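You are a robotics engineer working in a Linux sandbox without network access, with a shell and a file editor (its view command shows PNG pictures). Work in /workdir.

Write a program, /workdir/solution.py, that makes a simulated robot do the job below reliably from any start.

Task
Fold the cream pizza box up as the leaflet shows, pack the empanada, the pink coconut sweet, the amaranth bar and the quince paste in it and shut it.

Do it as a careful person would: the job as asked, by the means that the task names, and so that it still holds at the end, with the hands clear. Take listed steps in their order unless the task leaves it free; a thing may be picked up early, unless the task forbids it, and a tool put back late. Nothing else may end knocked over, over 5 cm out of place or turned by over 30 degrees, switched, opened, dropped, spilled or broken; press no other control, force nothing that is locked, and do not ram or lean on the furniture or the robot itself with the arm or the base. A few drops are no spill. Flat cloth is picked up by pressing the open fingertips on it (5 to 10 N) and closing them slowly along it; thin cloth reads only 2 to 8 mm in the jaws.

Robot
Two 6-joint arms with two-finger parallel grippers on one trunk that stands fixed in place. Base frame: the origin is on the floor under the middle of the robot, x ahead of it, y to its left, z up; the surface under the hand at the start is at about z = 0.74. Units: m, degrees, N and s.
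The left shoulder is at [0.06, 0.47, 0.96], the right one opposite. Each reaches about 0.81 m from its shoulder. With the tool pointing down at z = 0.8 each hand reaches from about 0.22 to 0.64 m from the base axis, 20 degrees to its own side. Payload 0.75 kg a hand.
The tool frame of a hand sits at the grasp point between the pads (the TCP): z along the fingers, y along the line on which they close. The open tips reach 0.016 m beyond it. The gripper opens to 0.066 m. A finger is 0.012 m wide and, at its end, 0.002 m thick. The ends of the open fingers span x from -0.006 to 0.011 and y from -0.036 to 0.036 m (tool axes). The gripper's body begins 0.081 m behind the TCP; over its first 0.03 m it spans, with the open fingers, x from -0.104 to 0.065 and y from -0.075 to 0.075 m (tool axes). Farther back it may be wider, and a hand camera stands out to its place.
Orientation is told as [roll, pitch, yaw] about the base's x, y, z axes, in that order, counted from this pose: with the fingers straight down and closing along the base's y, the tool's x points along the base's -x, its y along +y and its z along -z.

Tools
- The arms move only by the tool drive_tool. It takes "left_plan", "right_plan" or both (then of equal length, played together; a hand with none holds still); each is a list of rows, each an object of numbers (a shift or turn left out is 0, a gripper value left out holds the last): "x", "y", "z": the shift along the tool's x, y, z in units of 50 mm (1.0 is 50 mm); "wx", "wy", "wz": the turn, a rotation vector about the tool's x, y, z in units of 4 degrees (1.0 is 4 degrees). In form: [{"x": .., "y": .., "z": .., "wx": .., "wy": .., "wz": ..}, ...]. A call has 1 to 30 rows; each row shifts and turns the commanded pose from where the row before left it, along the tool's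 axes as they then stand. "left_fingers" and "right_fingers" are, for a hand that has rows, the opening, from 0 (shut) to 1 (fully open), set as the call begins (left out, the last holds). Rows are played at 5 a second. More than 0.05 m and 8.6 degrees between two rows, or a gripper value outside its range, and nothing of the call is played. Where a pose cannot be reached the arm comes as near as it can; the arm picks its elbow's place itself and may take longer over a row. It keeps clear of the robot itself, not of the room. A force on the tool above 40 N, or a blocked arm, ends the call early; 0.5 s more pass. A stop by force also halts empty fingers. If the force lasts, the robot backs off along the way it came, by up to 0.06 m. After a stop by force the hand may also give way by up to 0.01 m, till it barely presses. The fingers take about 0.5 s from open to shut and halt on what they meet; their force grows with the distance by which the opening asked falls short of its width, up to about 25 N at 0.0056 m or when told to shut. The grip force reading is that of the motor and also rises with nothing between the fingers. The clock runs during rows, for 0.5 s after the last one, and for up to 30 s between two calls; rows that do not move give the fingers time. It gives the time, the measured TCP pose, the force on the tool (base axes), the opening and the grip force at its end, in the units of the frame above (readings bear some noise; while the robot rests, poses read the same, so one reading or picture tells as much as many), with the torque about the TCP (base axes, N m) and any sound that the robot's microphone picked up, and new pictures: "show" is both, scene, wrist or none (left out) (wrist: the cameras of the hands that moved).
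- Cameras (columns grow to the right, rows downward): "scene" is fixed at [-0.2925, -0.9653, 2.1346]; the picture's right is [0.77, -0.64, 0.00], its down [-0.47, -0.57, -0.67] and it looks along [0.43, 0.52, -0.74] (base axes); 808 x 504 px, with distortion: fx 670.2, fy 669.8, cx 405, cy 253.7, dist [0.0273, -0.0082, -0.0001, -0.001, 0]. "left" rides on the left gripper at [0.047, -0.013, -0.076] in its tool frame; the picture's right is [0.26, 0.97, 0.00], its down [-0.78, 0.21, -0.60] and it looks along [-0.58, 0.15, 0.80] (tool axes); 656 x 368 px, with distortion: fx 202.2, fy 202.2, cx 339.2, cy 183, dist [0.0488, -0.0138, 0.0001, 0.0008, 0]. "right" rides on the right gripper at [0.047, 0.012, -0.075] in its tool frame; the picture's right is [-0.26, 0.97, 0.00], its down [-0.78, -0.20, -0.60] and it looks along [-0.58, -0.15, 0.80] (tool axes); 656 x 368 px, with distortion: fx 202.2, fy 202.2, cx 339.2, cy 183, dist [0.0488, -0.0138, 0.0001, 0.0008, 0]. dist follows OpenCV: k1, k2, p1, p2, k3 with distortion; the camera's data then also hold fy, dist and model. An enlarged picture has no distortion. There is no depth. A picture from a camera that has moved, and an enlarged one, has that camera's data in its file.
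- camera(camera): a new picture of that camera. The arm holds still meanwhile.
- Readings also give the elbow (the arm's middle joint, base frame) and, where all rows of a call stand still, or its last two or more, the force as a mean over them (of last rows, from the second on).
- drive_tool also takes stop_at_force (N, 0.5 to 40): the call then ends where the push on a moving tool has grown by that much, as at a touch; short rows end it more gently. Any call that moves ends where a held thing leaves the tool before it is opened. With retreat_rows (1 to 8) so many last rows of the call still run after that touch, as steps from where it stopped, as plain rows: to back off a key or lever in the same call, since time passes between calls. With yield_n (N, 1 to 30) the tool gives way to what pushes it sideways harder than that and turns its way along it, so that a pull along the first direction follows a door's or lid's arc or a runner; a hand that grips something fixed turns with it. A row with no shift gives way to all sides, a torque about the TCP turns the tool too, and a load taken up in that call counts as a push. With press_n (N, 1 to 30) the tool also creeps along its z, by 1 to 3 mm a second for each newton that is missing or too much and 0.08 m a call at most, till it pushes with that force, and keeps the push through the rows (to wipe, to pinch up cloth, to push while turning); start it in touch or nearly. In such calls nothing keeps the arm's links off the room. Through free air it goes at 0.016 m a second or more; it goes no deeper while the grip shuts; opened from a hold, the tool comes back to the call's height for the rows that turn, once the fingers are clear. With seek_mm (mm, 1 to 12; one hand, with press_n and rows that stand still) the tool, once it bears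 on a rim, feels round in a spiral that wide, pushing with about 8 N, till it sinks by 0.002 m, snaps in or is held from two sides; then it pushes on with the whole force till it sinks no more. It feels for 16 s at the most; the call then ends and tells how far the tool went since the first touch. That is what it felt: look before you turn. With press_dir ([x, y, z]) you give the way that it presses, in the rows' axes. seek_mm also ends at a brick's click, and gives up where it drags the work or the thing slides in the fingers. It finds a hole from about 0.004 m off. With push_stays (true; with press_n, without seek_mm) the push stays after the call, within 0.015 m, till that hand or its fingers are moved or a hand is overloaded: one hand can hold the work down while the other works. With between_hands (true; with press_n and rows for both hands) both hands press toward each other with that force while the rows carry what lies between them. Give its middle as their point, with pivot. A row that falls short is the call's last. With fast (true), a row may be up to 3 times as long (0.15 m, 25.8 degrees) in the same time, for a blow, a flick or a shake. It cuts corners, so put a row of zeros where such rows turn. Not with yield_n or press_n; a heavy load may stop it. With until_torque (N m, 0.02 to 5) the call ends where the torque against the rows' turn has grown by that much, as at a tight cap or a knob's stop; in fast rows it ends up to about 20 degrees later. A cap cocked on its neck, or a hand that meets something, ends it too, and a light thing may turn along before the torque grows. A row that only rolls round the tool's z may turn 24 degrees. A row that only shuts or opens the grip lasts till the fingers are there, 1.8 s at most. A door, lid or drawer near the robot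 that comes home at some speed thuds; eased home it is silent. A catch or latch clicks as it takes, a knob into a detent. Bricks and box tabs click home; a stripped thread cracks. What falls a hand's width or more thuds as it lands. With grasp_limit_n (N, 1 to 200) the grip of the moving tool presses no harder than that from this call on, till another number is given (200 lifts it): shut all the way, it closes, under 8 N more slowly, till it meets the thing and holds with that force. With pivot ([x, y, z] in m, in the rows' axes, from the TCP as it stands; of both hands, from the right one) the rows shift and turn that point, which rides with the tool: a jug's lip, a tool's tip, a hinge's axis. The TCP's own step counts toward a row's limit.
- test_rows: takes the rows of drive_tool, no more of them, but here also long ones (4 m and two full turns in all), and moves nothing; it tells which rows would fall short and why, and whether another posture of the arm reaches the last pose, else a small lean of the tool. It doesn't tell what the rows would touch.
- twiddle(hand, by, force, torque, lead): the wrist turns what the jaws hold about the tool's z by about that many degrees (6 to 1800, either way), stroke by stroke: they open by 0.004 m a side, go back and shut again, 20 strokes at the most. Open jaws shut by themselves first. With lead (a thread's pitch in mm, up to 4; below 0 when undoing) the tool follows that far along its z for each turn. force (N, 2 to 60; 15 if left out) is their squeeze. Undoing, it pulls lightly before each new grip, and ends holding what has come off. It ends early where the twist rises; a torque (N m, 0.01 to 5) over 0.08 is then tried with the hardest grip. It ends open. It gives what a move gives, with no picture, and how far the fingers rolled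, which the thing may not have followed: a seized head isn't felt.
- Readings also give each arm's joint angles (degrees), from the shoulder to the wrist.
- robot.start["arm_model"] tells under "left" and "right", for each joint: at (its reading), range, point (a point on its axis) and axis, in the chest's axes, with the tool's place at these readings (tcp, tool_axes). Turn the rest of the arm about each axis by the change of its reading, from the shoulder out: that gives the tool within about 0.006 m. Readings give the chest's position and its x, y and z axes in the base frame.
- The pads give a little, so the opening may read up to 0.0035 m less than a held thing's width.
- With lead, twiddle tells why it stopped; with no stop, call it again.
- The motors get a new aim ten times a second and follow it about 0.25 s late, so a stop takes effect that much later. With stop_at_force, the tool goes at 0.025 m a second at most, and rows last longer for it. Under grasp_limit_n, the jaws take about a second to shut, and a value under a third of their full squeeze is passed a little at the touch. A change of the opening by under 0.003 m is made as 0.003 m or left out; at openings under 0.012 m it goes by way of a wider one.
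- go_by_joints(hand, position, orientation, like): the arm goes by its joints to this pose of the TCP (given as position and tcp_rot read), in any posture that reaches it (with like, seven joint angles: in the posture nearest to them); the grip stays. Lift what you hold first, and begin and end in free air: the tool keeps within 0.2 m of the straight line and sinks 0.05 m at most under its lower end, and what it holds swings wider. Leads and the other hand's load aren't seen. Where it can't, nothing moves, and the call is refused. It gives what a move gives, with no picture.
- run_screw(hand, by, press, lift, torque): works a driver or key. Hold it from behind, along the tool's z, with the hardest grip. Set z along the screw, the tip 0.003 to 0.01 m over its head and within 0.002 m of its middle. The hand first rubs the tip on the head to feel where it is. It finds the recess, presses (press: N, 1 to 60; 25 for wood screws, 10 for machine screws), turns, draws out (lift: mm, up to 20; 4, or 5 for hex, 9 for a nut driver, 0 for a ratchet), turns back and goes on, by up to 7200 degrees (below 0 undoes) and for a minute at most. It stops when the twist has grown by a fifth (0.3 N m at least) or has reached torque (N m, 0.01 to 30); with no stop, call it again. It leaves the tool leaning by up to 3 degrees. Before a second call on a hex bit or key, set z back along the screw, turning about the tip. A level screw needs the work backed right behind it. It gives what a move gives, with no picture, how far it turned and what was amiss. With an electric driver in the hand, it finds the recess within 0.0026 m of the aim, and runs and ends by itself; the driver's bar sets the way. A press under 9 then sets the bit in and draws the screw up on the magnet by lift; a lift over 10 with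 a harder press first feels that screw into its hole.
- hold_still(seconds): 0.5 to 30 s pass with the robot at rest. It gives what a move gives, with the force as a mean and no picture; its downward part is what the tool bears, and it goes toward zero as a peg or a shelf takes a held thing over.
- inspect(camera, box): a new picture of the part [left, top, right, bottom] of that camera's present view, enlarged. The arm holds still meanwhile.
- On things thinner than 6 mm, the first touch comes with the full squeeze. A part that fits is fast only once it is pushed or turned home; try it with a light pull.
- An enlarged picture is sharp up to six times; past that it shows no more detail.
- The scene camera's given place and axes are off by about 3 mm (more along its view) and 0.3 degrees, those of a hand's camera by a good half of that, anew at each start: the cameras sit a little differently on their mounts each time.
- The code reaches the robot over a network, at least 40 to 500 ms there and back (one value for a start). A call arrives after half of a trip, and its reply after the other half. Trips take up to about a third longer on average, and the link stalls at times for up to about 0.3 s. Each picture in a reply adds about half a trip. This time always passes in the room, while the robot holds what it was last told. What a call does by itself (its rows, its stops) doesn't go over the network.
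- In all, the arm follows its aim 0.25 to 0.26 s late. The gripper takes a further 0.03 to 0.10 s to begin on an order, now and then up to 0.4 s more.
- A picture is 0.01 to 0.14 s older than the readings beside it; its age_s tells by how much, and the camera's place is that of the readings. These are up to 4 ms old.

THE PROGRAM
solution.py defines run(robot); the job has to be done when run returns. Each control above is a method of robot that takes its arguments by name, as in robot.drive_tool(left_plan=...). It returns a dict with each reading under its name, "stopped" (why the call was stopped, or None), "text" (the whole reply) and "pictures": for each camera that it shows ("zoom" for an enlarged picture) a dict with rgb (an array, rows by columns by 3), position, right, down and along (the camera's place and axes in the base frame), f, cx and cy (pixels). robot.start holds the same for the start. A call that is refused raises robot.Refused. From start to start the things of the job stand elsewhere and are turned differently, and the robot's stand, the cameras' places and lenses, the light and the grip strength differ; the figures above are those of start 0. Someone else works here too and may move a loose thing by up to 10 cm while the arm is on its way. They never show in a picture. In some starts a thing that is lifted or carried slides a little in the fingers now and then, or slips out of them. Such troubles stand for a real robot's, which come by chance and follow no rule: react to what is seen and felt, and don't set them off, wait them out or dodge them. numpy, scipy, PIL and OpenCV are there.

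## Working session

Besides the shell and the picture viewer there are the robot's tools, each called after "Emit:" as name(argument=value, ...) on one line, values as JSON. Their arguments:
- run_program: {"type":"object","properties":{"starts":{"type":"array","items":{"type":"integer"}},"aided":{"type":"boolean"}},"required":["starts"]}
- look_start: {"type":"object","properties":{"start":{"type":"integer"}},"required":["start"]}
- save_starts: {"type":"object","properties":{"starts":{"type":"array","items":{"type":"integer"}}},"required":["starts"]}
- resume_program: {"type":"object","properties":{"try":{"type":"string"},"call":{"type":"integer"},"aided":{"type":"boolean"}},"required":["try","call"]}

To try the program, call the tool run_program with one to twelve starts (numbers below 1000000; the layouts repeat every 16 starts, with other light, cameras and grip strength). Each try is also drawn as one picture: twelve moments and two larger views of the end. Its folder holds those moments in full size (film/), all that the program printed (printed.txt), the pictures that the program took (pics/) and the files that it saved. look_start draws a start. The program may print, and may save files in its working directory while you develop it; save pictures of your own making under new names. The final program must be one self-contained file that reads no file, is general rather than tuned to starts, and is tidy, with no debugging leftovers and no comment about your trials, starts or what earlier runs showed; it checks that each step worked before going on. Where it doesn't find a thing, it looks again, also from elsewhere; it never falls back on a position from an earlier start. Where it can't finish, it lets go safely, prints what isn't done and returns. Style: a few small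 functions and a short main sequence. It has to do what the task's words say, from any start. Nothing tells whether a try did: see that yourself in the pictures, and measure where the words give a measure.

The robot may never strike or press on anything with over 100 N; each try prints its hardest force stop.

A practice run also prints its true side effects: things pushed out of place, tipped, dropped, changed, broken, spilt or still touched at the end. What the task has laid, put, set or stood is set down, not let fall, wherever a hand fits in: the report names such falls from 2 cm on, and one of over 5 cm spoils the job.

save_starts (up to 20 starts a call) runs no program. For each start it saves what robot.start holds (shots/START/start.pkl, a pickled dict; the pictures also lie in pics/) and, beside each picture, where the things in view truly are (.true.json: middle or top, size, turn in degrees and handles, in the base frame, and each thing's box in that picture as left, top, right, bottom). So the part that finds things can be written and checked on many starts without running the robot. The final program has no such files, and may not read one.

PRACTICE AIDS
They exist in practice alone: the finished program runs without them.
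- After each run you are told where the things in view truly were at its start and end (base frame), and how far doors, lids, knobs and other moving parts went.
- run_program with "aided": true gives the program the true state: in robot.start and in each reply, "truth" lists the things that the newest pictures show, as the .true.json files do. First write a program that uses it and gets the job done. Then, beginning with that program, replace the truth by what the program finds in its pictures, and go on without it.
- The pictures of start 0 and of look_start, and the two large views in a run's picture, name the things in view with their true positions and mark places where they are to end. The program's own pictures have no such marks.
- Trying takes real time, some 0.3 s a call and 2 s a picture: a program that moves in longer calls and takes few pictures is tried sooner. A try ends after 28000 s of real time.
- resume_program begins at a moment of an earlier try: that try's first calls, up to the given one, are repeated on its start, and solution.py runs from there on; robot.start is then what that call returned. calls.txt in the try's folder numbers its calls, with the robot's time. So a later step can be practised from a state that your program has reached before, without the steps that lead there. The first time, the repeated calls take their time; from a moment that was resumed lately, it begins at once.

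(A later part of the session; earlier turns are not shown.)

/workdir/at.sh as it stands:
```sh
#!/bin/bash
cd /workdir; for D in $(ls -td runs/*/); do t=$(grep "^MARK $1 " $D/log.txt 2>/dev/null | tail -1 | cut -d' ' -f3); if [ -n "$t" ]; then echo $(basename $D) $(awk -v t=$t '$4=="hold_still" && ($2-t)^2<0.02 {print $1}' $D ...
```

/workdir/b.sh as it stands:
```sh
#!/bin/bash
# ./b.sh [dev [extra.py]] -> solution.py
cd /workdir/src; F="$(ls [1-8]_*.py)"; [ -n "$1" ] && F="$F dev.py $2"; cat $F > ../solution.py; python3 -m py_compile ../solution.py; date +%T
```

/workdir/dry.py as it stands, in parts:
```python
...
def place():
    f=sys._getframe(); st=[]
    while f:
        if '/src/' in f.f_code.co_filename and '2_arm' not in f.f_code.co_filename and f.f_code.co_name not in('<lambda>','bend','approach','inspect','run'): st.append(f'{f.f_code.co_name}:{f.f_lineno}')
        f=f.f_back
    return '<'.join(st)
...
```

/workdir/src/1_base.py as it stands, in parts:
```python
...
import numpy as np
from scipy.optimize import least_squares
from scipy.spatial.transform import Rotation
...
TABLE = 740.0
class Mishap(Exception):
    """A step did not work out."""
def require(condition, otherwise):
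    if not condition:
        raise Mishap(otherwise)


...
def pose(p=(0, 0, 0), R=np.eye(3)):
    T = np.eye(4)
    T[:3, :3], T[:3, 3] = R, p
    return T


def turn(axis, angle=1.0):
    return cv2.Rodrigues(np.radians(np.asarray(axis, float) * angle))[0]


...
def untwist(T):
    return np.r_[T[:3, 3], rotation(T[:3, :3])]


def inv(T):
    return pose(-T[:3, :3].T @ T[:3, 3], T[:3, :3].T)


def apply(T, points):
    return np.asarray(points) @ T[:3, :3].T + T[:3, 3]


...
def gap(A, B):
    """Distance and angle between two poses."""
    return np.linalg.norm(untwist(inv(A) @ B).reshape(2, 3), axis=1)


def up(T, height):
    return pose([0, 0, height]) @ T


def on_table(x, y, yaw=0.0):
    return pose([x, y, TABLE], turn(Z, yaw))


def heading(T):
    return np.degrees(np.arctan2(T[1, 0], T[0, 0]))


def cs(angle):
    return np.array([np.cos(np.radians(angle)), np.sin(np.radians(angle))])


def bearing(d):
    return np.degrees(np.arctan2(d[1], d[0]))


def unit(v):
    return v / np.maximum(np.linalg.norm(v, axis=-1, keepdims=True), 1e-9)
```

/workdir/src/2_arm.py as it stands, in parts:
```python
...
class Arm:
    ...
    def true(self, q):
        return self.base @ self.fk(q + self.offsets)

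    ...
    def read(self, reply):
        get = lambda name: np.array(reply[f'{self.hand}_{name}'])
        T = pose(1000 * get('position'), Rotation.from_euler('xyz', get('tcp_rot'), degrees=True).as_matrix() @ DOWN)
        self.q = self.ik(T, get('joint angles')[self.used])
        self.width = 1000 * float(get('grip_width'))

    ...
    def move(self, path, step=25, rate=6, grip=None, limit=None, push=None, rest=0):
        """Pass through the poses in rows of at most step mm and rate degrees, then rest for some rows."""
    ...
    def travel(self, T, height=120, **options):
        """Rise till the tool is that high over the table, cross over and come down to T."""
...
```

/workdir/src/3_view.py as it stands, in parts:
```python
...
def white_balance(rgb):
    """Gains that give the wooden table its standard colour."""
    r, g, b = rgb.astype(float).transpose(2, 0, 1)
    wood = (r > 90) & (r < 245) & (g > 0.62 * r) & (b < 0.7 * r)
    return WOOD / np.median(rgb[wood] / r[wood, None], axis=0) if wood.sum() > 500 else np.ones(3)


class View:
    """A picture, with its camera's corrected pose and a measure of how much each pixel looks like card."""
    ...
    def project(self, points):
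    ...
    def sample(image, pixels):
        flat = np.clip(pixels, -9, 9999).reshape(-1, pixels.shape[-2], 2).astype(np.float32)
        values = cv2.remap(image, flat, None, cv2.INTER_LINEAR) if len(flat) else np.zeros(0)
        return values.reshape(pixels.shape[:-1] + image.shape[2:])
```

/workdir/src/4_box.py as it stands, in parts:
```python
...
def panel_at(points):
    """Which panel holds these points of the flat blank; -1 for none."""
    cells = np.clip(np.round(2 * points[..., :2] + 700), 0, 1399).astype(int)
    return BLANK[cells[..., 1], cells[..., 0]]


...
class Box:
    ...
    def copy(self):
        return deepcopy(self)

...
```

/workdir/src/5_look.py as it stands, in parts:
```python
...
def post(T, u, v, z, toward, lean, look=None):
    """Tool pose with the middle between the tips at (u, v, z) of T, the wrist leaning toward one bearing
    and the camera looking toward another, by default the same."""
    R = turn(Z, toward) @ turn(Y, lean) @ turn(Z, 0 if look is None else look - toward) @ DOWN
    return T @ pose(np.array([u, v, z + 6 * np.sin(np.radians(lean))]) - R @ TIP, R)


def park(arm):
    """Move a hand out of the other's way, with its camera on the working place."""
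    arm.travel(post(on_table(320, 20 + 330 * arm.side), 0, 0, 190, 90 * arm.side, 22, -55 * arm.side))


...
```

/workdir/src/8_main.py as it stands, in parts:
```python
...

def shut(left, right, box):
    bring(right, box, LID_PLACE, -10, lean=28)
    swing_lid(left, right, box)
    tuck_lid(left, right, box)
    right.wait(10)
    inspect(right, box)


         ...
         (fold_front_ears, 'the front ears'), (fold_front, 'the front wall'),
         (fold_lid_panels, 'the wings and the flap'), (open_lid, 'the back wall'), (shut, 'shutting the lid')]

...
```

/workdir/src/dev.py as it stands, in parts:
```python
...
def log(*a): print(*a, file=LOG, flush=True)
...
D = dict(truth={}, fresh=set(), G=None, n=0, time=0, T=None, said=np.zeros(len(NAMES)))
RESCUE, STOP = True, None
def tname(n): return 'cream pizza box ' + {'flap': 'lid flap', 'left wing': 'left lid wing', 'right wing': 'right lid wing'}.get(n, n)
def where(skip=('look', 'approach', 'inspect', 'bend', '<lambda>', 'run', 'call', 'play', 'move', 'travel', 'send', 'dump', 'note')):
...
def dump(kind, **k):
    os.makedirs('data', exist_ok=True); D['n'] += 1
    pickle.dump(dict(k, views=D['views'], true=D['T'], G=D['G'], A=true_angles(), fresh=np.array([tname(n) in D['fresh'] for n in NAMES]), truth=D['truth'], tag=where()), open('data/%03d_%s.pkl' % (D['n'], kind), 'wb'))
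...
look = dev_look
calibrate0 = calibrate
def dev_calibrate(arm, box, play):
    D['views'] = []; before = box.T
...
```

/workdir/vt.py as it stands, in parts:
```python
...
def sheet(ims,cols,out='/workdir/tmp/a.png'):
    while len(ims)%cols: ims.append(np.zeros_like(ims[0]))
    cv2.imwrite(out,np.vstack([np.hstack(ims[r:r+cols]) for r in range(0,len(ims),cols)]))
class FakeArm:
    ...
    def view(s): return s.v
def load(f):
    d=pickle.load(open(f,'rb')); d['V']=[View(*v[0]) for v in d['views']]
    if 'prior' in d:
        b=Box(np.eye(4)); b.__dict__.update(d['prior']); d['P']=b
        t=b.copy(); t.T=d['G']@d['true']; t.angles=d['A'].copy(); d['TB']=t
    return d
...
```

View /workdir/tmp/a.png

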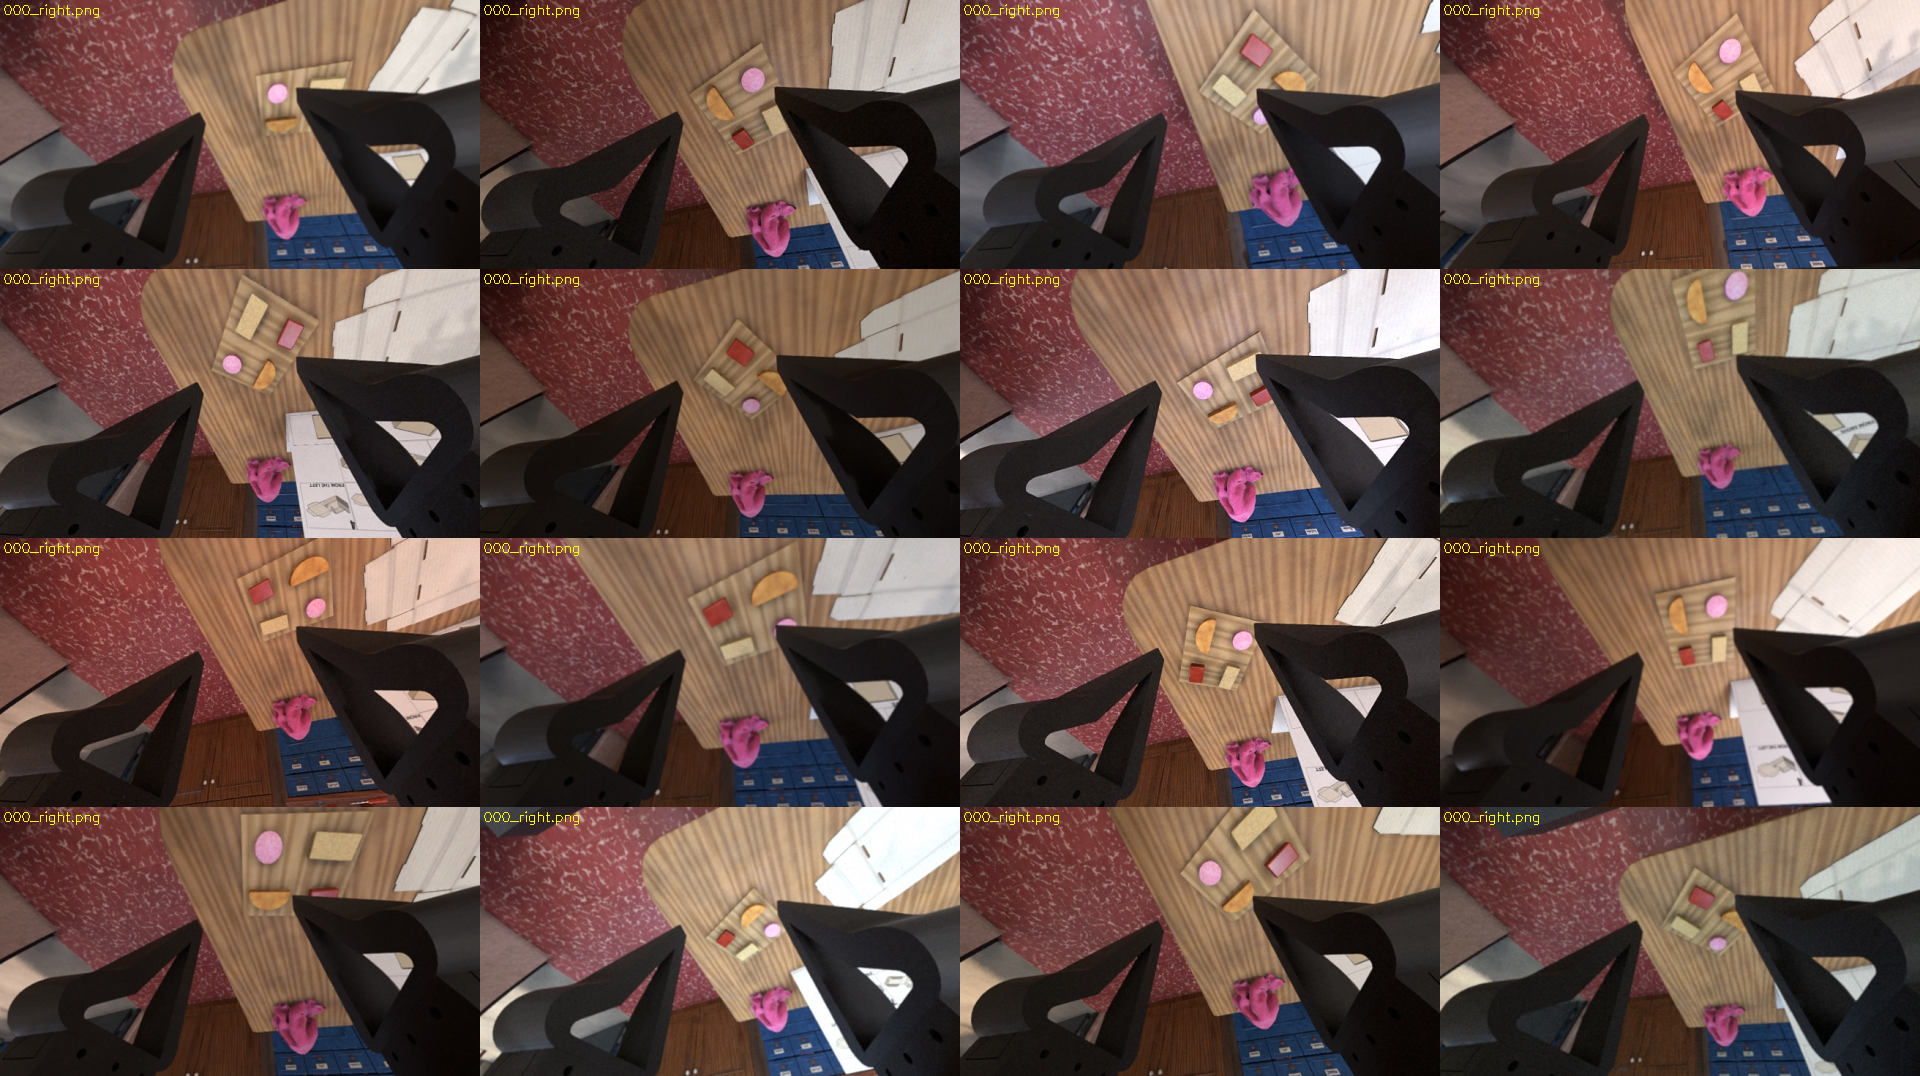

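```bash
cd /workdir; cat > tmp/c1.py <<'E'
exec(open('/workdir/vt.py').read())
from scipy.spatial import cKDTree
F=['empanada','pink coconut sweet','amaranth bar','quince paste']
G=np.stack([*np.meshgrid(np.arange(-135,136,3.),np.arange(-195,341,3.)),np.zeros((179,91))],-1).reshape(-1,3); G=G[panel_at(G)>=0]
for s in range(16):
    T={t['name']:t for t in json.load(open(f'shots/{s}/pics/000_scene.true.json'))}
    R={t['name']:t for t in json.load(open(f'shots/{s}/pics/000_right.true.json'))}
    b=T['sweets board']; B=on_table(*1000*np.array(b['centre'][:2]),b['yaw'])
    def d(P):
        l=np.abs(apply(inv(B),P)[:,:2])-[85,100]; return np.where((l<0).all(1),l.max(1),np.linalg.norm(l.clip(0),axis=1)).min()
    st=pickle.load(open(f'shots/{s}/start.pkl','rb')); p=st['pictures']['right']; v=View(p,white_balance(p['rgb']))
    out=[]
    for f in F:
        if f in R:
            l,t,r,bb=R[f]['box']; cx,cy=(l+r)//2,(t+bb)//2; c=np.median(v.rgb[max(cy-3,0):cy+4,cx-3:cx+4].reshape(-1,3),0)
            out.append('%3d %.2f %.2f'%(c[0],c[1]/c[0],c[2]/c[0]) if v.clear[cy,cx] else ' '*13)
        else: out.append(' '*13)
    l,t,r,bb=R['sweets board']['box']; c=v.rgb[(3*t+bb)//4:(t+3*bb)//4,(3*l+r)//4:(l+3*r)//4].reshape(-1,3); c=c[c[:,0]>50]
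    out.append('%3d %.2f %.2f'%(np.median(c[:,0]),np.median(c[:,1]/c[:,0]),np.median(c[:,2]/c[:,0])))
    box=G[(np.abs(G[:,0])<84)&(G[:,1]>-89)]
    print('%2d'%s,'%4d %4d'%(d(apply(on_table(388,45),G)),d(apply(on_table(395,-45),box))),' | '.join(out))
E
python3 tmp/c1.py; python3 - <<'E'
import pickle
s=pickle.load(open('/workdir/shots/1/start.pkl','rb')); print(s['arm_model']['right']['range'])
E
```

```text
[[-175.0, 175.0], [-104.0, 70.0], [0.0, 0.0], [2.0, 178.0], [-175.0, 175.0], [-105.0, 126.0], [-175.0, 175.0]]Traceback (most recent call last):
  File "/workdir/tmp/c1.py", line 6, in <module>
    T={t['name']:t for t in json.load(open(f'shots/{s}/pics/000_scene.true.json'))}
       ~^^^^^^^^
TypeError: string indices must be integers, not 'str'
```

```bash
cd /workdir; sed -i "s/true.json'))}/true.json'))['things']}/" tmp/c1.py; python3 tmp/c1.py
```

```text
Traceback (most recent call last):
  File "/workdir/tmp/c1.py", line 15, in <module>
    l,t,r,bb=R[f]['box']; cx,cy=(l+r)//2,(t+bb)//2; c=np.median(v.rgb[max(cy-3,0):cy+4,cx-3:cx+4].reshape(-1,3),0)
             ~~~~^^^^^^^
KeyError: 'box'
```

```bash
cd /workdir; sed -i "s/if f in R:/if 'box' in R.get(f,{}):/" tmp/c1.py; python3 tmp/c1.py
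```

```text
 0   76   89 194 0.73 0.43 | 254 0.78 0.90 | 231 0.86 0.64 |               | 178 0.80 0.62
 1   71   79 184 0.72 0.41 | 211 0.72 0.86 | 191 0.88 0.66 | 138 0.39 0.35 | 153 0.81 0.63
 2   52   54 220 0.72 0.44 | 234 0.79 0.89 | 221 0.89 0.67 | 200 0.59 0.61 | 176 0.80 0.62
 3   41   47 241 0.73 0.43 | 254 0.79 0.89 | 235 0.87 0.64 | 184 0.39 0.34 | 196 0.80 0.61
 4   44   56 207 0.72 0.41 | 244 0.75 0.89 | 214 0.86 0.65 | 193 0.69 0.74 | 167 0.82 0.63
 5   39   50 153 0.71 0.42 | 175 0.76 0.92 | 174 0.91 0.70 | 142 0.37 0.31 | 140 0.80 0.59
 6   58   66 220 0.74 0.44 | 253 0.76 0.87 | 235 0.87 0.65 | 185 0.51 0.51 | 188 0.83 0.64
 7   21   34 197 0.71 0.42 | 215 0.78 0.91 | 198 0.88 0.66 | 162 0.53 0.57 | 161 0.79 0.59
 8   68   81 212 0.71 0.41 | 250 0.73 0.86 | 220 0.87 0.66 | 179 0.48 0.51 | 169 0.79 0.58
 9   39   48 188 0.71 0.41 |               | 192 0.87 0.66 | 150 0.37 0.31 | 151 0.79 0.59
10   13   26 224 0.71 0.43 | 253 0.75 0.90 | 219 0.87 0.66 | 162 0.36 0.26 | 184 0.80 0.61
11   57   72 204 0.72 0.42 | 251 0.71 0.88 | 231 0.89 0.69 | 173 0.40 0.35 | 181 0.81 0.63
12   73   87 180 0.72 0.42 | 218 0.74 0.87 | 188 0.87 0.64 | 149 0.58 0.66 | 149 0.82 0.63
13   77   82 243 0.72 0.43 | 253 0.80 0.88 | 239 0.89 0.68 | 183 0.36 0.27 | 189 0.80 0.60
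14   50   54 212 0.73 0.42 | 239 0.75 0.87 | 211 0.86 0.63 | 190 0.73 0.79 | 167 0.82 0.63
15   71   86 171 0.72 0.42 | 203 0.72 0.86 | 182 0.88 0.65 | 156 0.47 0.47 | 143 0.80 0.60
```

```bash
cd /workdir; cat > src/7_food.py <<'E'
# ---------------------------------------------------------------- the food

def oblong(length, width):
    return [(x * length / 2, y * width / 2) for x, y in ((1, 1), (-1, 1), (-1, -1), (1, -1))]


def arc(radii, span, y=0):
    return [cs(angle) * radii + [0, y] for angle in range(0, span + 1, 15)]


# A tint is (red - green, green - blue) / red. The place is in the box; the lean keeps it within reach.
Food = namedtuple('Food', 'name outline height symmetry tints place lean')
FOODS = [
    Food('empanada', arc([39.5, 37], 180, -18.5), 20, 360, [(0.28, 0.3), (0.33, 0.34)], (-31, 35), 18),
    Food('amaranth bar', oblong(70, 36), 19, 180, [(0.12, 0.215)], (32, 38), 18),
    Food('pink coconut sweet', arc([23, 23], 345), 21, 1, [(0.22, -0.12), (0.29, -0.14)], (-27, -36), 8),
    Food('quince paste', oblong(50, 36), 19, 180, [(0.64, 0.09), (0.58, 0.03), (0.48, -0.02), (0.38, -0.05)], (32, -32), 8)]
LOOKOUTS = [(400, -300, 200, 180, 5, 0), (480, -300, 170, 180, 5, 0), (400, -200, 190, -90, 5, 70),
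            (330, -330, 190, -60, 12, -20), (400, -110, 170, -90, 18, 90)]


def likeness(view, food):
    red, green, blue = cv2.split(cv2.GaussianBlur(view.rgb, (0, 0), 0.8))
    tint = np.stack([red - green, green - blue], -1) / (red[..., None] + 2)
    distance = np.min([np.linalg.norm(tint - own, axis=-1) for own in food.tints], axis=0)
    return (np.clip(1 - distance / 0.12, 0, 1) * view.clear).astype(np.float32)


def contrast(view, image, food, T):
    """By how much an image is brighter just inside the food's silhouette than just outside."""
    corners = apply(T, [(x, y, z) for x, y in food.outline for z in (0, food.height)])
    hull = cv2.convexHull(view.project(corners).astype(np.float32))[:, 0]
    sides = np.roll(hull, -1, axis=0) - hull
    points = hull[:, None] + np.linspace(0.05, 0.95, 10)[:, None] * sides[:, None]
    outward = np.multiply.outer([1, 2.5, 4], unit(sides[:, ::-1] * [1, -1]))[:, :, None]
    steps = (view.sample(image, points - outward) - view.sample(image, points + outward)) * view.sample(view.clear, points + outward)
    return np.average(steps.mean((0, 2)), weights=np.linalg.norm(sides, axis=1))


def spot(view, food, near, reach):
    """The pose of the food's underside within reach of a point, and how plainly it is seen there."""
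    image, steps = likeness(view, food), np.arange(-reach - 50, reach + 51, 2.0)
    ground = np.stack([*np.meshgrid(near[0] + steps, near[1] + steps), np.full((len(steps),) * 2, TABLE + 17)], -1)
    table = view.sample(image, view.project(ground)) * (apply(inv(view.T), ground)[..., 2] > 25)
    fits = []
    for yaw in range(0, food.symmetry, 6):
        corners = np.array(food.outline) @ turn(Z, yaw)[:2, :2].T
        shape = cv2.fillConvexPoly(np.zeros((51, 51), np.uint8), np.round(8 * corners + 400).astype(np.int32), 1, shift=4)
        around = cv2.dilate(shape, np.ones((9, 9))) - shape
        _, best, _, cell = cv2.minMaxLoc(cv2.matchTemplate(
            table, (shape / shape.sum() - around / around.sum()).astype(np.float32), cv2.TM_CCORR))
        fits.append((best, *(near[:2] + 2 * np.array(cell) - reach), yaw))
    best, x, y, yaw = max(fits)
    placed = lambda p: up(on_table(p[0], p[1], p[2]), p[3])
    start = np.array([x, y, yaw, 7])
    fit = minimize(lambda p: ((p[3] - 7) / 60) ** 2 - contrast(view, image, food, placed(p)), start, method='Nelder-Mead',
                   options=dict(initial_simplex=start + np.vstack([np.zeros(4), np.diag([3, 3, 5, 4])]), xatol=0.2, fatol=1e-3))
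    return placed(fit.x), best, -fit.fun
E
sed -i 's/from scipy.optimize import least_squares/from scipy.optimize import least_squares, minimize/' src/1_base.py
cat > tmp/c2.py <<'E'
exec(open('/workdir/vt.py').read()); exec(open('/workdir/src/7_food.py').read())
def draw(im,view,food,T,s=2,col=(0,255,0)):
    c=apply(T,[(x,y,z) for x,y in food.outline for z in (0,food.height)]); h=cv2.convexHull(view.project(c).astype(np.float32))[:,0]
    cv2.polylines(im,[np.round(((h+.5)*s-.5)*16).astype(np.int32)],True,col,1,cv2.LINE_AA,4)
if __name__=='__main__':
  ims=[]
  for s in range(16):
    R={t['name']:t for t in json.load(open(f'shots/{s}/pics/000_right.true.json'))['things']}
    st=pickle.load(open(f'shots/{s}/start.pkl','rb')); p=st['pictures']['right']; v=View(p,white_balance(p['rgb']))
    im=cv2.resize(v.rgb.clip(0,255).astype(np.uint8)[...,::-1],None,fx=2,fy=2).copy(); out=[]; t0=time.time()
    for f in FOODS:
        T,a,b=spot(v,f,np.array([450,-280]),260); draw(im,v,f,T)
        e=np.linalg.norm(T[:2,3]-1000*np.array(R[f.name]['centre'][:2])) if f.name in R else -1
        out.append('%3d z%3d %.2f %.2f'%(e,T[2,3]-740,a,b))
    print('%2d'%s,' | '.join(out),'%.1f'%(time.time()-t0)); ims.append(im[:480,520:1000])
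  sheet(ims,4)
E
python3 tmp/c2.py
```

```text
 0   3 z  6 0.57 0.56 |  22 z  8 0.36 0.22 |   7 z -5 0.66 0.44 | 347 z  4 0.29 0.14 0.4
 1  18 z  9 0.64 0.64 |  26 z  1 0.61 0.34 |  20 z -8 0.69 0.52 |  33 z -4 0.63 0.43 0.4
 2  12 z  4 0.60 0.40 |  14 z  2 0.39 0.36 |   8 z  3 0.30 0.22 |  12 z -7 0.53 0.36 0.4
 3   8 z  8 0.70 0.67 |  22 z  6 0.40 0.16 |   8 z -6 0.58 0.41 |  17 z -1 0.57 0.39 0.4
 4  11 z  6 0.66 0.67 |  17 z  5 0.40 0.40 |   9 z -5 0.67 0.51 |  20 z -1 0.41 0.37 0.3
 5  17 z  8 0.57 0.46 |  11 z  7 0.38 0.43 |  25 z -1 0.60 0.50 |  19 z -7 0.66 0.50 0.3
 6  22 z  6 0.56 0.50 |  23 z  3 0.43 0.23 |  24 z -5 0.64 0.42 |  30 z  4 0.43 0.21 0.3
 7   8 z  9 0.68 0.61 |  16 z  3 0.50 0.34 |  13 z -5 0.67 0.51 |  16 z -1 0.55 0.45 0.3
 8  23 z 10 0.68 0.68 |   8 z  8 0.48 0.50 |  18 z -4 0.66 0.38 |   9 z -3 0.56 0.47 0.3
 9   4 z 10 0.69 0.65 |   4 z  7 0.44 0.45 |   4 z  5 0.11 0.16 |   5 z -8 0.57 0.38 0.3
10  19 z  7 0.68 0.65 |  32 z  0 0.48 0.43 |  22 z -7 0.66 0.40 |  29 z -3 0.65 0.49 0.3
11  12 z  7 0.71 0.66 |  17 z  3 0.38 0.36 |  10 z -4 0.69 0.60 |  18 z  1 0.49 0.30 0.3
12   4 z  7 0.69 0.59 |  13 z  5 0.45 0.43 |   7 z -9 0.69 0.61 |  23 z  3 0.18 0.21 0.3
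13  11 z  5 0.62 0.65 |  22 z  4 0.43 0.50 |   7 z  0 0.47 0.29 |  19 z -1 0.66 0.39 0.3
14  12 z  5 0.70 0.55 |  14 z  0 0.40 0.27 |  15 z -7 0.65 0.51 | 308 z  8 0.39 0.20 0.3
15  13 z  5 0.51 0.16 |   4 z  5 0.40 0.41 |   4 z  3 0.65 0.39 |   7 z -5 0.60 0.39 0.3
```

View /workdir/tmp/a.png

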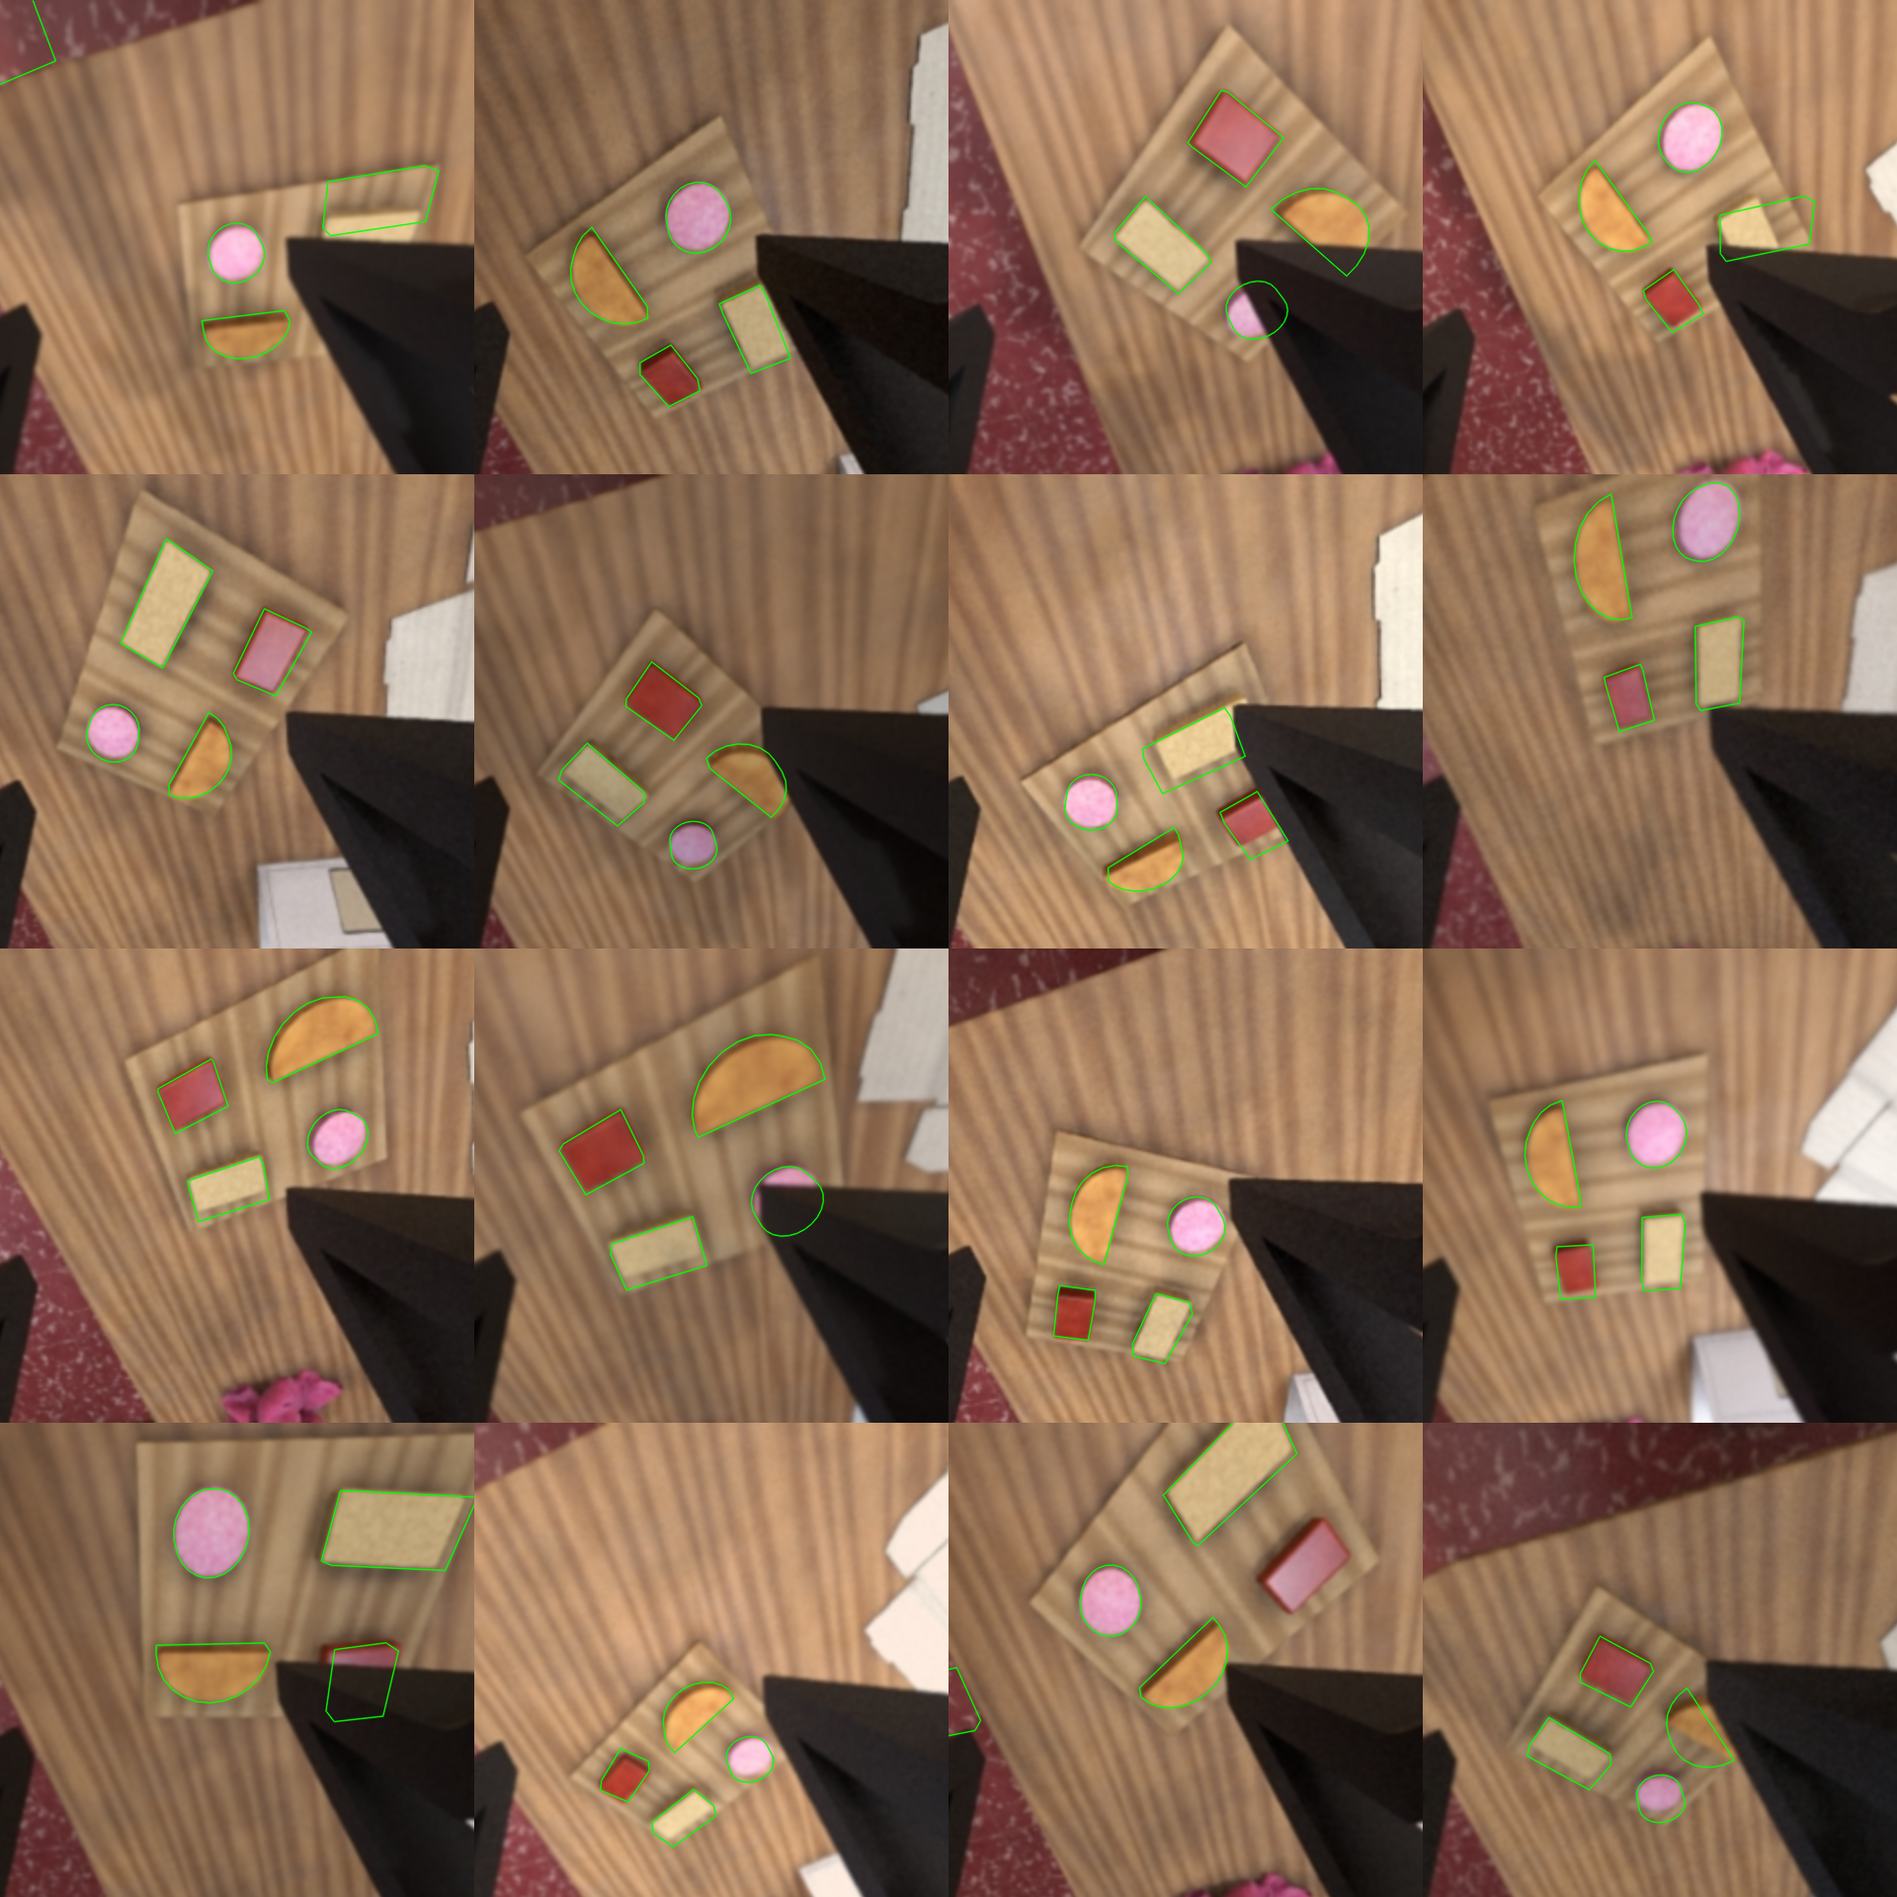

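```bash
cd /workdir; cat > src/7_food.py <<'E'
# ---------------------------------------------------------------- the food

def oblong(length, width):
    return np.array([(1, 1), (-1, 1), (-1, -1), (1, -1)]) * [length / 2, width / 2]


def arc(radii, span, y=0):
    return np.array([cs(angle) * radii + [0, y] for angle in range(0, span + 1, 15)])


# A tint is (red - green, green - blue) / red. The place is in the box; the lean keeps it within reach.
Food = namedtuple('Food', 'name top height symmetry tints place lean')
FOODS = [
    Food('empanada', arc([39.5, 37], 180, -18.5), 20, 360, [(0.28, 0.3), (0.33, 0.34)], (-31, 35), 18),
    Food('amaranth bar', oblong(70, 36), 19, 180, [(0.12, 0.215)], (32, 38), 18),
    Food('pink coconut sweet', arc([23, 23], 345), 21, 1, [(0.2, -0.11), (0.28, -0.15)], (-27, -36), 8),
    Food('quince paste', oblong(50, 36), 19, 180,
         [(0.7, 0.08), (0.62, 0.07), (0.54, 0.02), (0.46, -0.02), (0.38, -0.04), (0.3, -0.04)], (32, -32), 8)]
WOOD_AND_CARD = [(0.2, 0.19), (0.24, 0.19), (0.04, 0.05), (0.1, 0.1)]


def likeness(view, food):
    """For each pixel, the chance that it shows this food."""
    red, green, blue = cv2.split(cv2.GaussianBlur(view.rgb, (0, 0), 1))
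    tint = np.stack([red - green, green - blue], -1) / (red[..., None] + 2)
    near = lambda tints: np.exp(-np.min([((tint - own) ** 2).sum(-1) for own in tints], axis=0) / 0.003)
    total = sum(near(other.tints) for other in FOODS) + near(WOOD_AND_CARD) + 0.01
    return (near(food.tints) / total * view.clear).astype(np.float32)


def spot(view, food, near, reach):
    """How plainly the food is seen within reach of a point, and about where."""
    steps = np.arange(-reach - 50, reach + 51, 2.0)
    ground = np.stack([*np.meshgrid(near[0] + steps, near[1] + steps), np.full((len(steps),) * 2, TABLE + 23)], -1)
    table = view.sample(likeness(view, food), view.project(ground)) * (apply(inv(view.T), ground)[..., 2] > 25)
    fits = []
    for yaw in range(0, food.symmetry, 6):
        corners = np.round(8 * food.top @ turn(Z, yaw)[:2, :2].T + 400).astype(np.int32)
        shape = cv2.fillConvexPoly(np.zeros((51, 51), np.uint8), corners, 1, shift=4)
        around = cv2.dilate(shape, np.ones((13, 13))) - shape
        template = shape / shape.sum() - 1.5 * around / around.sum()
        _, best, _, cell = cv2.minMaxLoc(cv2.matchTemplate(table, template.astype(np.float32), cv2.TM_CCORR))
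        fits.append((best, *(near[:2] + 2 * np.array(cell) - reach), yaw))
    best, *place = max(fits)
    return best, up(on_table(*place), 9)


def settle(view, food, T):
    """Shift, turn and raise the food until its top face is framed by edges in the picture."""
    sides = np.roll(food.top, -1, axis=0) - food.top
    rim = np.array([[corner + share * side + out * unit(side)[::-1] * [1, -1] for out in (-1, 1)]
                    for corner, side in zip(food.top, sides) for share in np.arange(1, np.linalg.norm(side), 2) / np.linalg.norm(side)])
    rim, shades = np.insert(rim, 2, food.height, axis=2), np.log(view.rgb + 10)
    ray = view.T[:3, 3] - apply(T, food.height * Z)
    moved = lambda p: pose(p[3] * ray / ray[2]) @ T @ pose([p[0], p[1], 0], turn(Z, p[2]))

    def cost(p, image):
        pixels = view.project(apply(moved(p), rim))
        steps = np.linalg.norm(np.diff(view.sample(image, pixels), axis=1), axis=2)[:, 0]
        return (p ** 2 / [3e3, 3e3, 6e3, 6e3]).sum() - (np.tanh(steps / 0.25) * view.sample(view.clear, pixels).min(1)).mean()

    best = np.zeros(4)
    for blur, size in ((3, 3), (1.5, 1.5), (0.7, 1)):
        best = minimize(cost, best, (cv2.GaussianBlur(shades, (0, 0), blur),), 'Nelder-Mead', options=dict(
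            initial_simplex=best + size * np.eye(5, 4) * [1, 1, 2, 2], xatol=0.2, fatol=1e-3)).x
    return moved(best)
E
cat > tmp/c2.py <<'E'
exec(open('/workdir/vt.py').read()); exec(open('/workdir/src/7_food.py').read())
def draw(im,view,food,T,s=2,col=(0,255,0)):
    h=view.project(apply(T,np.insert(food.top,2,food.height,axis=1)))
    cv2.polylines(im,[np.round(((h+.5)*s-.5)*16).astype(np.int32)],True,col,1,cv2.LINE_AA,4)
if __name__=='__main__':
  ims=[]
  for s in range(16):
    R={t['name']:t for t in json.load(open(f'shots/{s}/pics/000_right.true.json'))['things']}
    st=pickle.load(open(f'shots/{s}/start.pkl','rb')); p=st['pictures']['right']; v=View(p,white_balance(p['rgb']))
    im=cv2.resize(v.rgb.clip(0,255).astype(np.uint8)[...,::-1],None,fx=2,fy=2).copy(); out=[]; t0=time.time()
    for f in FOODS:
        a,T=spot(v,f,np.array([450,-280]),260); T=settle(v,f,T); draw(im,v,f,T)
        e=np.linalg.norm(T[:2,3]-1000*np.array(R[f.name]['centre'][:2])) if f.name in R else -1
        out.append('%3d z%3d %.2f'%(e,T[2,3]-740,a))
    print('%2d'%s,' | '.join(out),'%.1f'%(time.time()-t0)); ims.append(im[:480,520:1000])
  sheet(ims,4)
E
python3 tmp/c2.py
python3 - <<'E'
import json,numpy as np
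for s in range(16):
    T={t['name']:t for t in json.load(open(f'/workdir/shots/{s}/pics/000_scene.true.json'))['things']}
    if s==0: print([n for n in T if 'pizza' not in n])
    print(s,[(n[:4],[int(1000*c) for c in t['centre'][:2]],int(t['yaw'])) for n,t in T.items() if n[:4] in('empa','pink','amar','quin') and t['centre'][0]>.52],[(t['centre'],t['size'],t['yaw']) for n,t in T.items() if 'leaf' in n])
E
```

```text
 0   3 z  9 0.68 |  19 z 14 0.33 |   1 z  1 0.70 | 335 z 11 0.39 0.9
 1  16 z 12 0.76 |  11 z 11 0.56 |  15 z  0 0.72 |   9 z 19 0.87 0.8
 2  15 z  6 0.72 |  12 z  0 0.43 |   9 z  6 0.31 |  10 z-12 0.84 0.8
 3   9 z  2 0.84 |  27 z 14 0.36 |   7 z -3 0.69 |  11 z 16 0.84 0.8
 4  10 z  8 0.80 |  17 z  1 0.41 |  13 z  0 0.75 |  18 z -4 0.85 0.8
 5  16 z  8 0.69 |  14 z  6 0.51 |  12 z  9 0.85 |  17 z 16 0.87 0.8
 6  13 z 16 0.56 |  23 z 13 0.36 |  13 z  6 0.71 |  14 z  2 0.69 0.9
 7  10 z  6 0.84 |  13 z  1 0.53 |  12 z  0 0.75 |  15 z  7 0.84 0.8
 8  21 z  4 0.83 |  14 z  0 0.47 |  22 z -2 0.67 |  15 z  9 0.83 0.8
 9   3 z  4 0.85 |   8 z  2 0.47 |  12 z 11 0.09 |  10 z  8 0.81 0.8
10  18 z  7 0.81 |  16 z 11 0.52 |  18 z -4 0.77 |  19 z 10 0.82 0.8
11  11 z  6 0.84 |  15 z  4 0.40 |  11 z  0 0.79 |  17 z 12 0.77 0.8
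12   4 z  7 0.82 |   7 z  4 0.52 |   6 z -2 0.71 |   3 z  7 0.28 0.8
13  10 z  8 0.80 |   5 z 10 0.54 |   8 z  6 0.73 |   1 z 22 0.85 0.8
14  12 z  7 0.83 |  14 z -4 0.42 |  14 z -1 0.63 |  14 z  1 0.75 0.8
15  16 z  8 0.58 |  12 z  1 0.41 |  15 z  3 0.71 |  18 z 16 0.85 0.8
['empanada', 'pink coconut sweet', 'amaranth bar', 'quince paste', 'sweets board']
0 [] []
1 [('quin', [542, -328], -159)] []
2 [('pink', [566, -292], -51)] []
3 [('quin', [521, -303], -153)] []
4 [] []
5 [] []
6 [('empa', [540, -337], -75)] []
7 [] []
8 [] []
9 [] []
10 [('amar', [568, -266], 148), ('quin', [534, -343], 156)] []
11 [] []
12 [] []
13 [('pink', [549, -238], 27), ('amar', [597, -330], 113), ('quin', [525, -374], 121)] []
14 [('empa', [554, -321], -60)] []
15 [] []
```

```bash
cd /workdir; python3 - <<'E'
p='src/7_food.py'; s=open(p).read()
s=s.replace("'name top height symmetry tints place lean'","'name top height symmetry tints plain place lean'")
s=s.replace("(0.33, 0.34)], (-31","(0.33, 0.34)], 0.45, (-31").replace("[(0.12, 0.215)], (32","[(0.12, 0.215)], 0.25, (32").replace("(0.28, -0.15)], (-27","(0.28, -0.15)], 0.4, (-27").replace("(0.3, -0.04)], (32","(0.3, -0.04)], 0.5, (32")
s=s.replace("WOOD_AND_CARD = [(0.2, 0.19), (0.24, 0.19), (0.04, 0.05), (0.1, 0.1)]\n","""WOOD_AND_CARD = [(0.2, 0.19), (0.24, 0.19), (0.04, 0.05), (0.1, 0.1)]
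LOOKOUTS = [(350, -290, 210, 180, 10, 0), (470, -290, 190, 180, 10, 0), (400, -200, 170, -90, 18, 90),
            (340, -260, 200, -60, 8, -40), (400, -60, 150, -90, 18, 90)]
""")
s+='''

def locate(view, food, near, reach):
    """The pose of the food's underside, or None if it is not seen within reach of the point."""
    score, T = spot(view, food, near, reach)
    return settle(view, food, T) if score > food.plain else None


def grasp(food, T, ahead):
    """Tool pose that takes the food across its width, with the camera looking roughly along a bearing."""
    look = 0 if cs(heading(T) - ahead)[0] > 0 else 180
    return post(T, 0, 0, 5, look + 180, food.lean, look)


def hover(arm, food):
    """Find the food and stop above it, where it is seen to lie still; give the pose that takes it."""
    for lookout in LOOKOUTS * 2:
        arm.travel(post(on_table(0, 0), *lookout), 130, grip=66)
        T, ahead = locate(arm.view(), food, np.array([450, -230]), 260), 30
        for _ in range(3):
            if T is None:
                break
            goal = grasp(food, T, ahead)
            arm.travel(up(goal, 50), 90)
            T, ahead = locate(arm.view(), food, T[:2, 3], 120), heading(-goal)
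            if T is not None and gap(grasp(food, T, ahead), goal)[0] < 15:
                return grasp(food, T, ahead)
    raise Mishap(f'the {food.name} cannot be found')


def holding(arm):
    return 12 < arm.width < 52


def take(arm, food):
    goal = hover(arm, food)
    arm.move([up(goal, 30), goal], step=8, rest=1)
    arm.move(goal, grip=0, limit=4, rest=7)
    arm.move(up(goal, 30), step=8)


def put(arm, box, food):
    """Carry the food low up to the box, lift it over the front wall and set it down in its place."""
    at = lambda z, v=food.place[1]: grasp(food, box.T @ pose([food.place[0], v, z], turn(Z, 90)), 90)
    require(look(arm, box), 'the box is not where it was')
    for path in ([at(39, -145)], [at(62, -140), at(62)]):
        arm.move(path, step=18)
        if not holding(arm):
            return
    require(look(arm, box), 'the box is not where it was')
    arm.move([at(62), at(12)], step=10)
    arm.move([at(6), at(3)], step=4, rest=1)
    arm.move(at(3), grip=arm.width + 9, rest=3)
    arm.move(at(3) @ pose([0, 0, -30]), step=10)
    arm.move(at(75, food.place[1] - 10))


def packed(view, box, food):
    T = locate(view, food, box.T[:2, 3], 70)
    if T is None:
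        return False
    u, v, _ = apply(inv(box.T) @ T, np.insert(food.top, 2, 0, axis=1)).T
    return np.abs(u).max() < 72 and -68 < v.min() and v.max() < 84
'''
open(p,'w').write(s)
p='src/8_main.py'; s=open(p).read()
s=s.replace('''def shut(left''','''def pack(left, right, box):
    park(left)
    for food in FOODS:
        for _ in range(4):
            take(right, food)
            put(right, box, food)
            if packed(right.view(), box, food):
                break
        else:
            raise Mishap(f'the {food.name} is not in the box')


def shut(left''').replace("(open_lid, 'the back wall'), (shut","(open_lid, 'the back wall'), (pack, 'packing'), (shut")
open(p,'w').write(s)
p='src/dev.py'; s=open(p).read()
s=s.replace('''calibrate0 = calibrate
''','''locate0 = locate
def true_food(food):
    t = D['truth'].get(food.name)
    return None if t is None else D['G'] @ pose([1000 * t['centre'][0], 1000 * t['centre'][1], 1000 * t['foot_top_z'][0]], turn(Z, t['yaw']))
def dev_locate(view, food, near, reach):
    D['views'] = D['views'][-1:]; score, _ = spot(view, food, near, reach); T = locate0(view, food, near, reach); R = true_food(food)
    dump('food', food=food.name, near=near, reach=reach)
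    if R is None: log(D['n'], where(), food.name[:4], '%.2f' % score, None if T is None else T[:3, 3].round()); return T
    e = None if T is None else untwist(inv(R) @ T)[[0, 1, 2, 5]]
    if e is not None: e[3] = (e[3] + 90) % 180 - 90 if food.symmetry > 1 else 0
    log(D['n'], where(), food.name[:4], '%.2f' % score, None if e is None else e.round().astype(int), apply(inv(D['G'] @ D['T']), R[:3, 3]).round().astype(int), round(heading(R)))
    return R if RESCUE_FOOD and food.name in D['fresh'] and (e is None or np.abs(e / [5, 8, 4, 8]).max() > 1) else T
locate = dev_locate
take0, put0 = take, put
def dev_take(arm, food): take0(arm, food); log('  width %.1f' % arm.width)
take = dev_take
calibrate0 = calibrate
''').replace("RESCUE, STOP = True, None","RESCUE, RESCUE_FOOD, STOP = True, True, None")
open(p,'w').write(s)
E
./b.sh dev; ./at.sh open_lid
```

```text
17:39:56
056_start1 561
```

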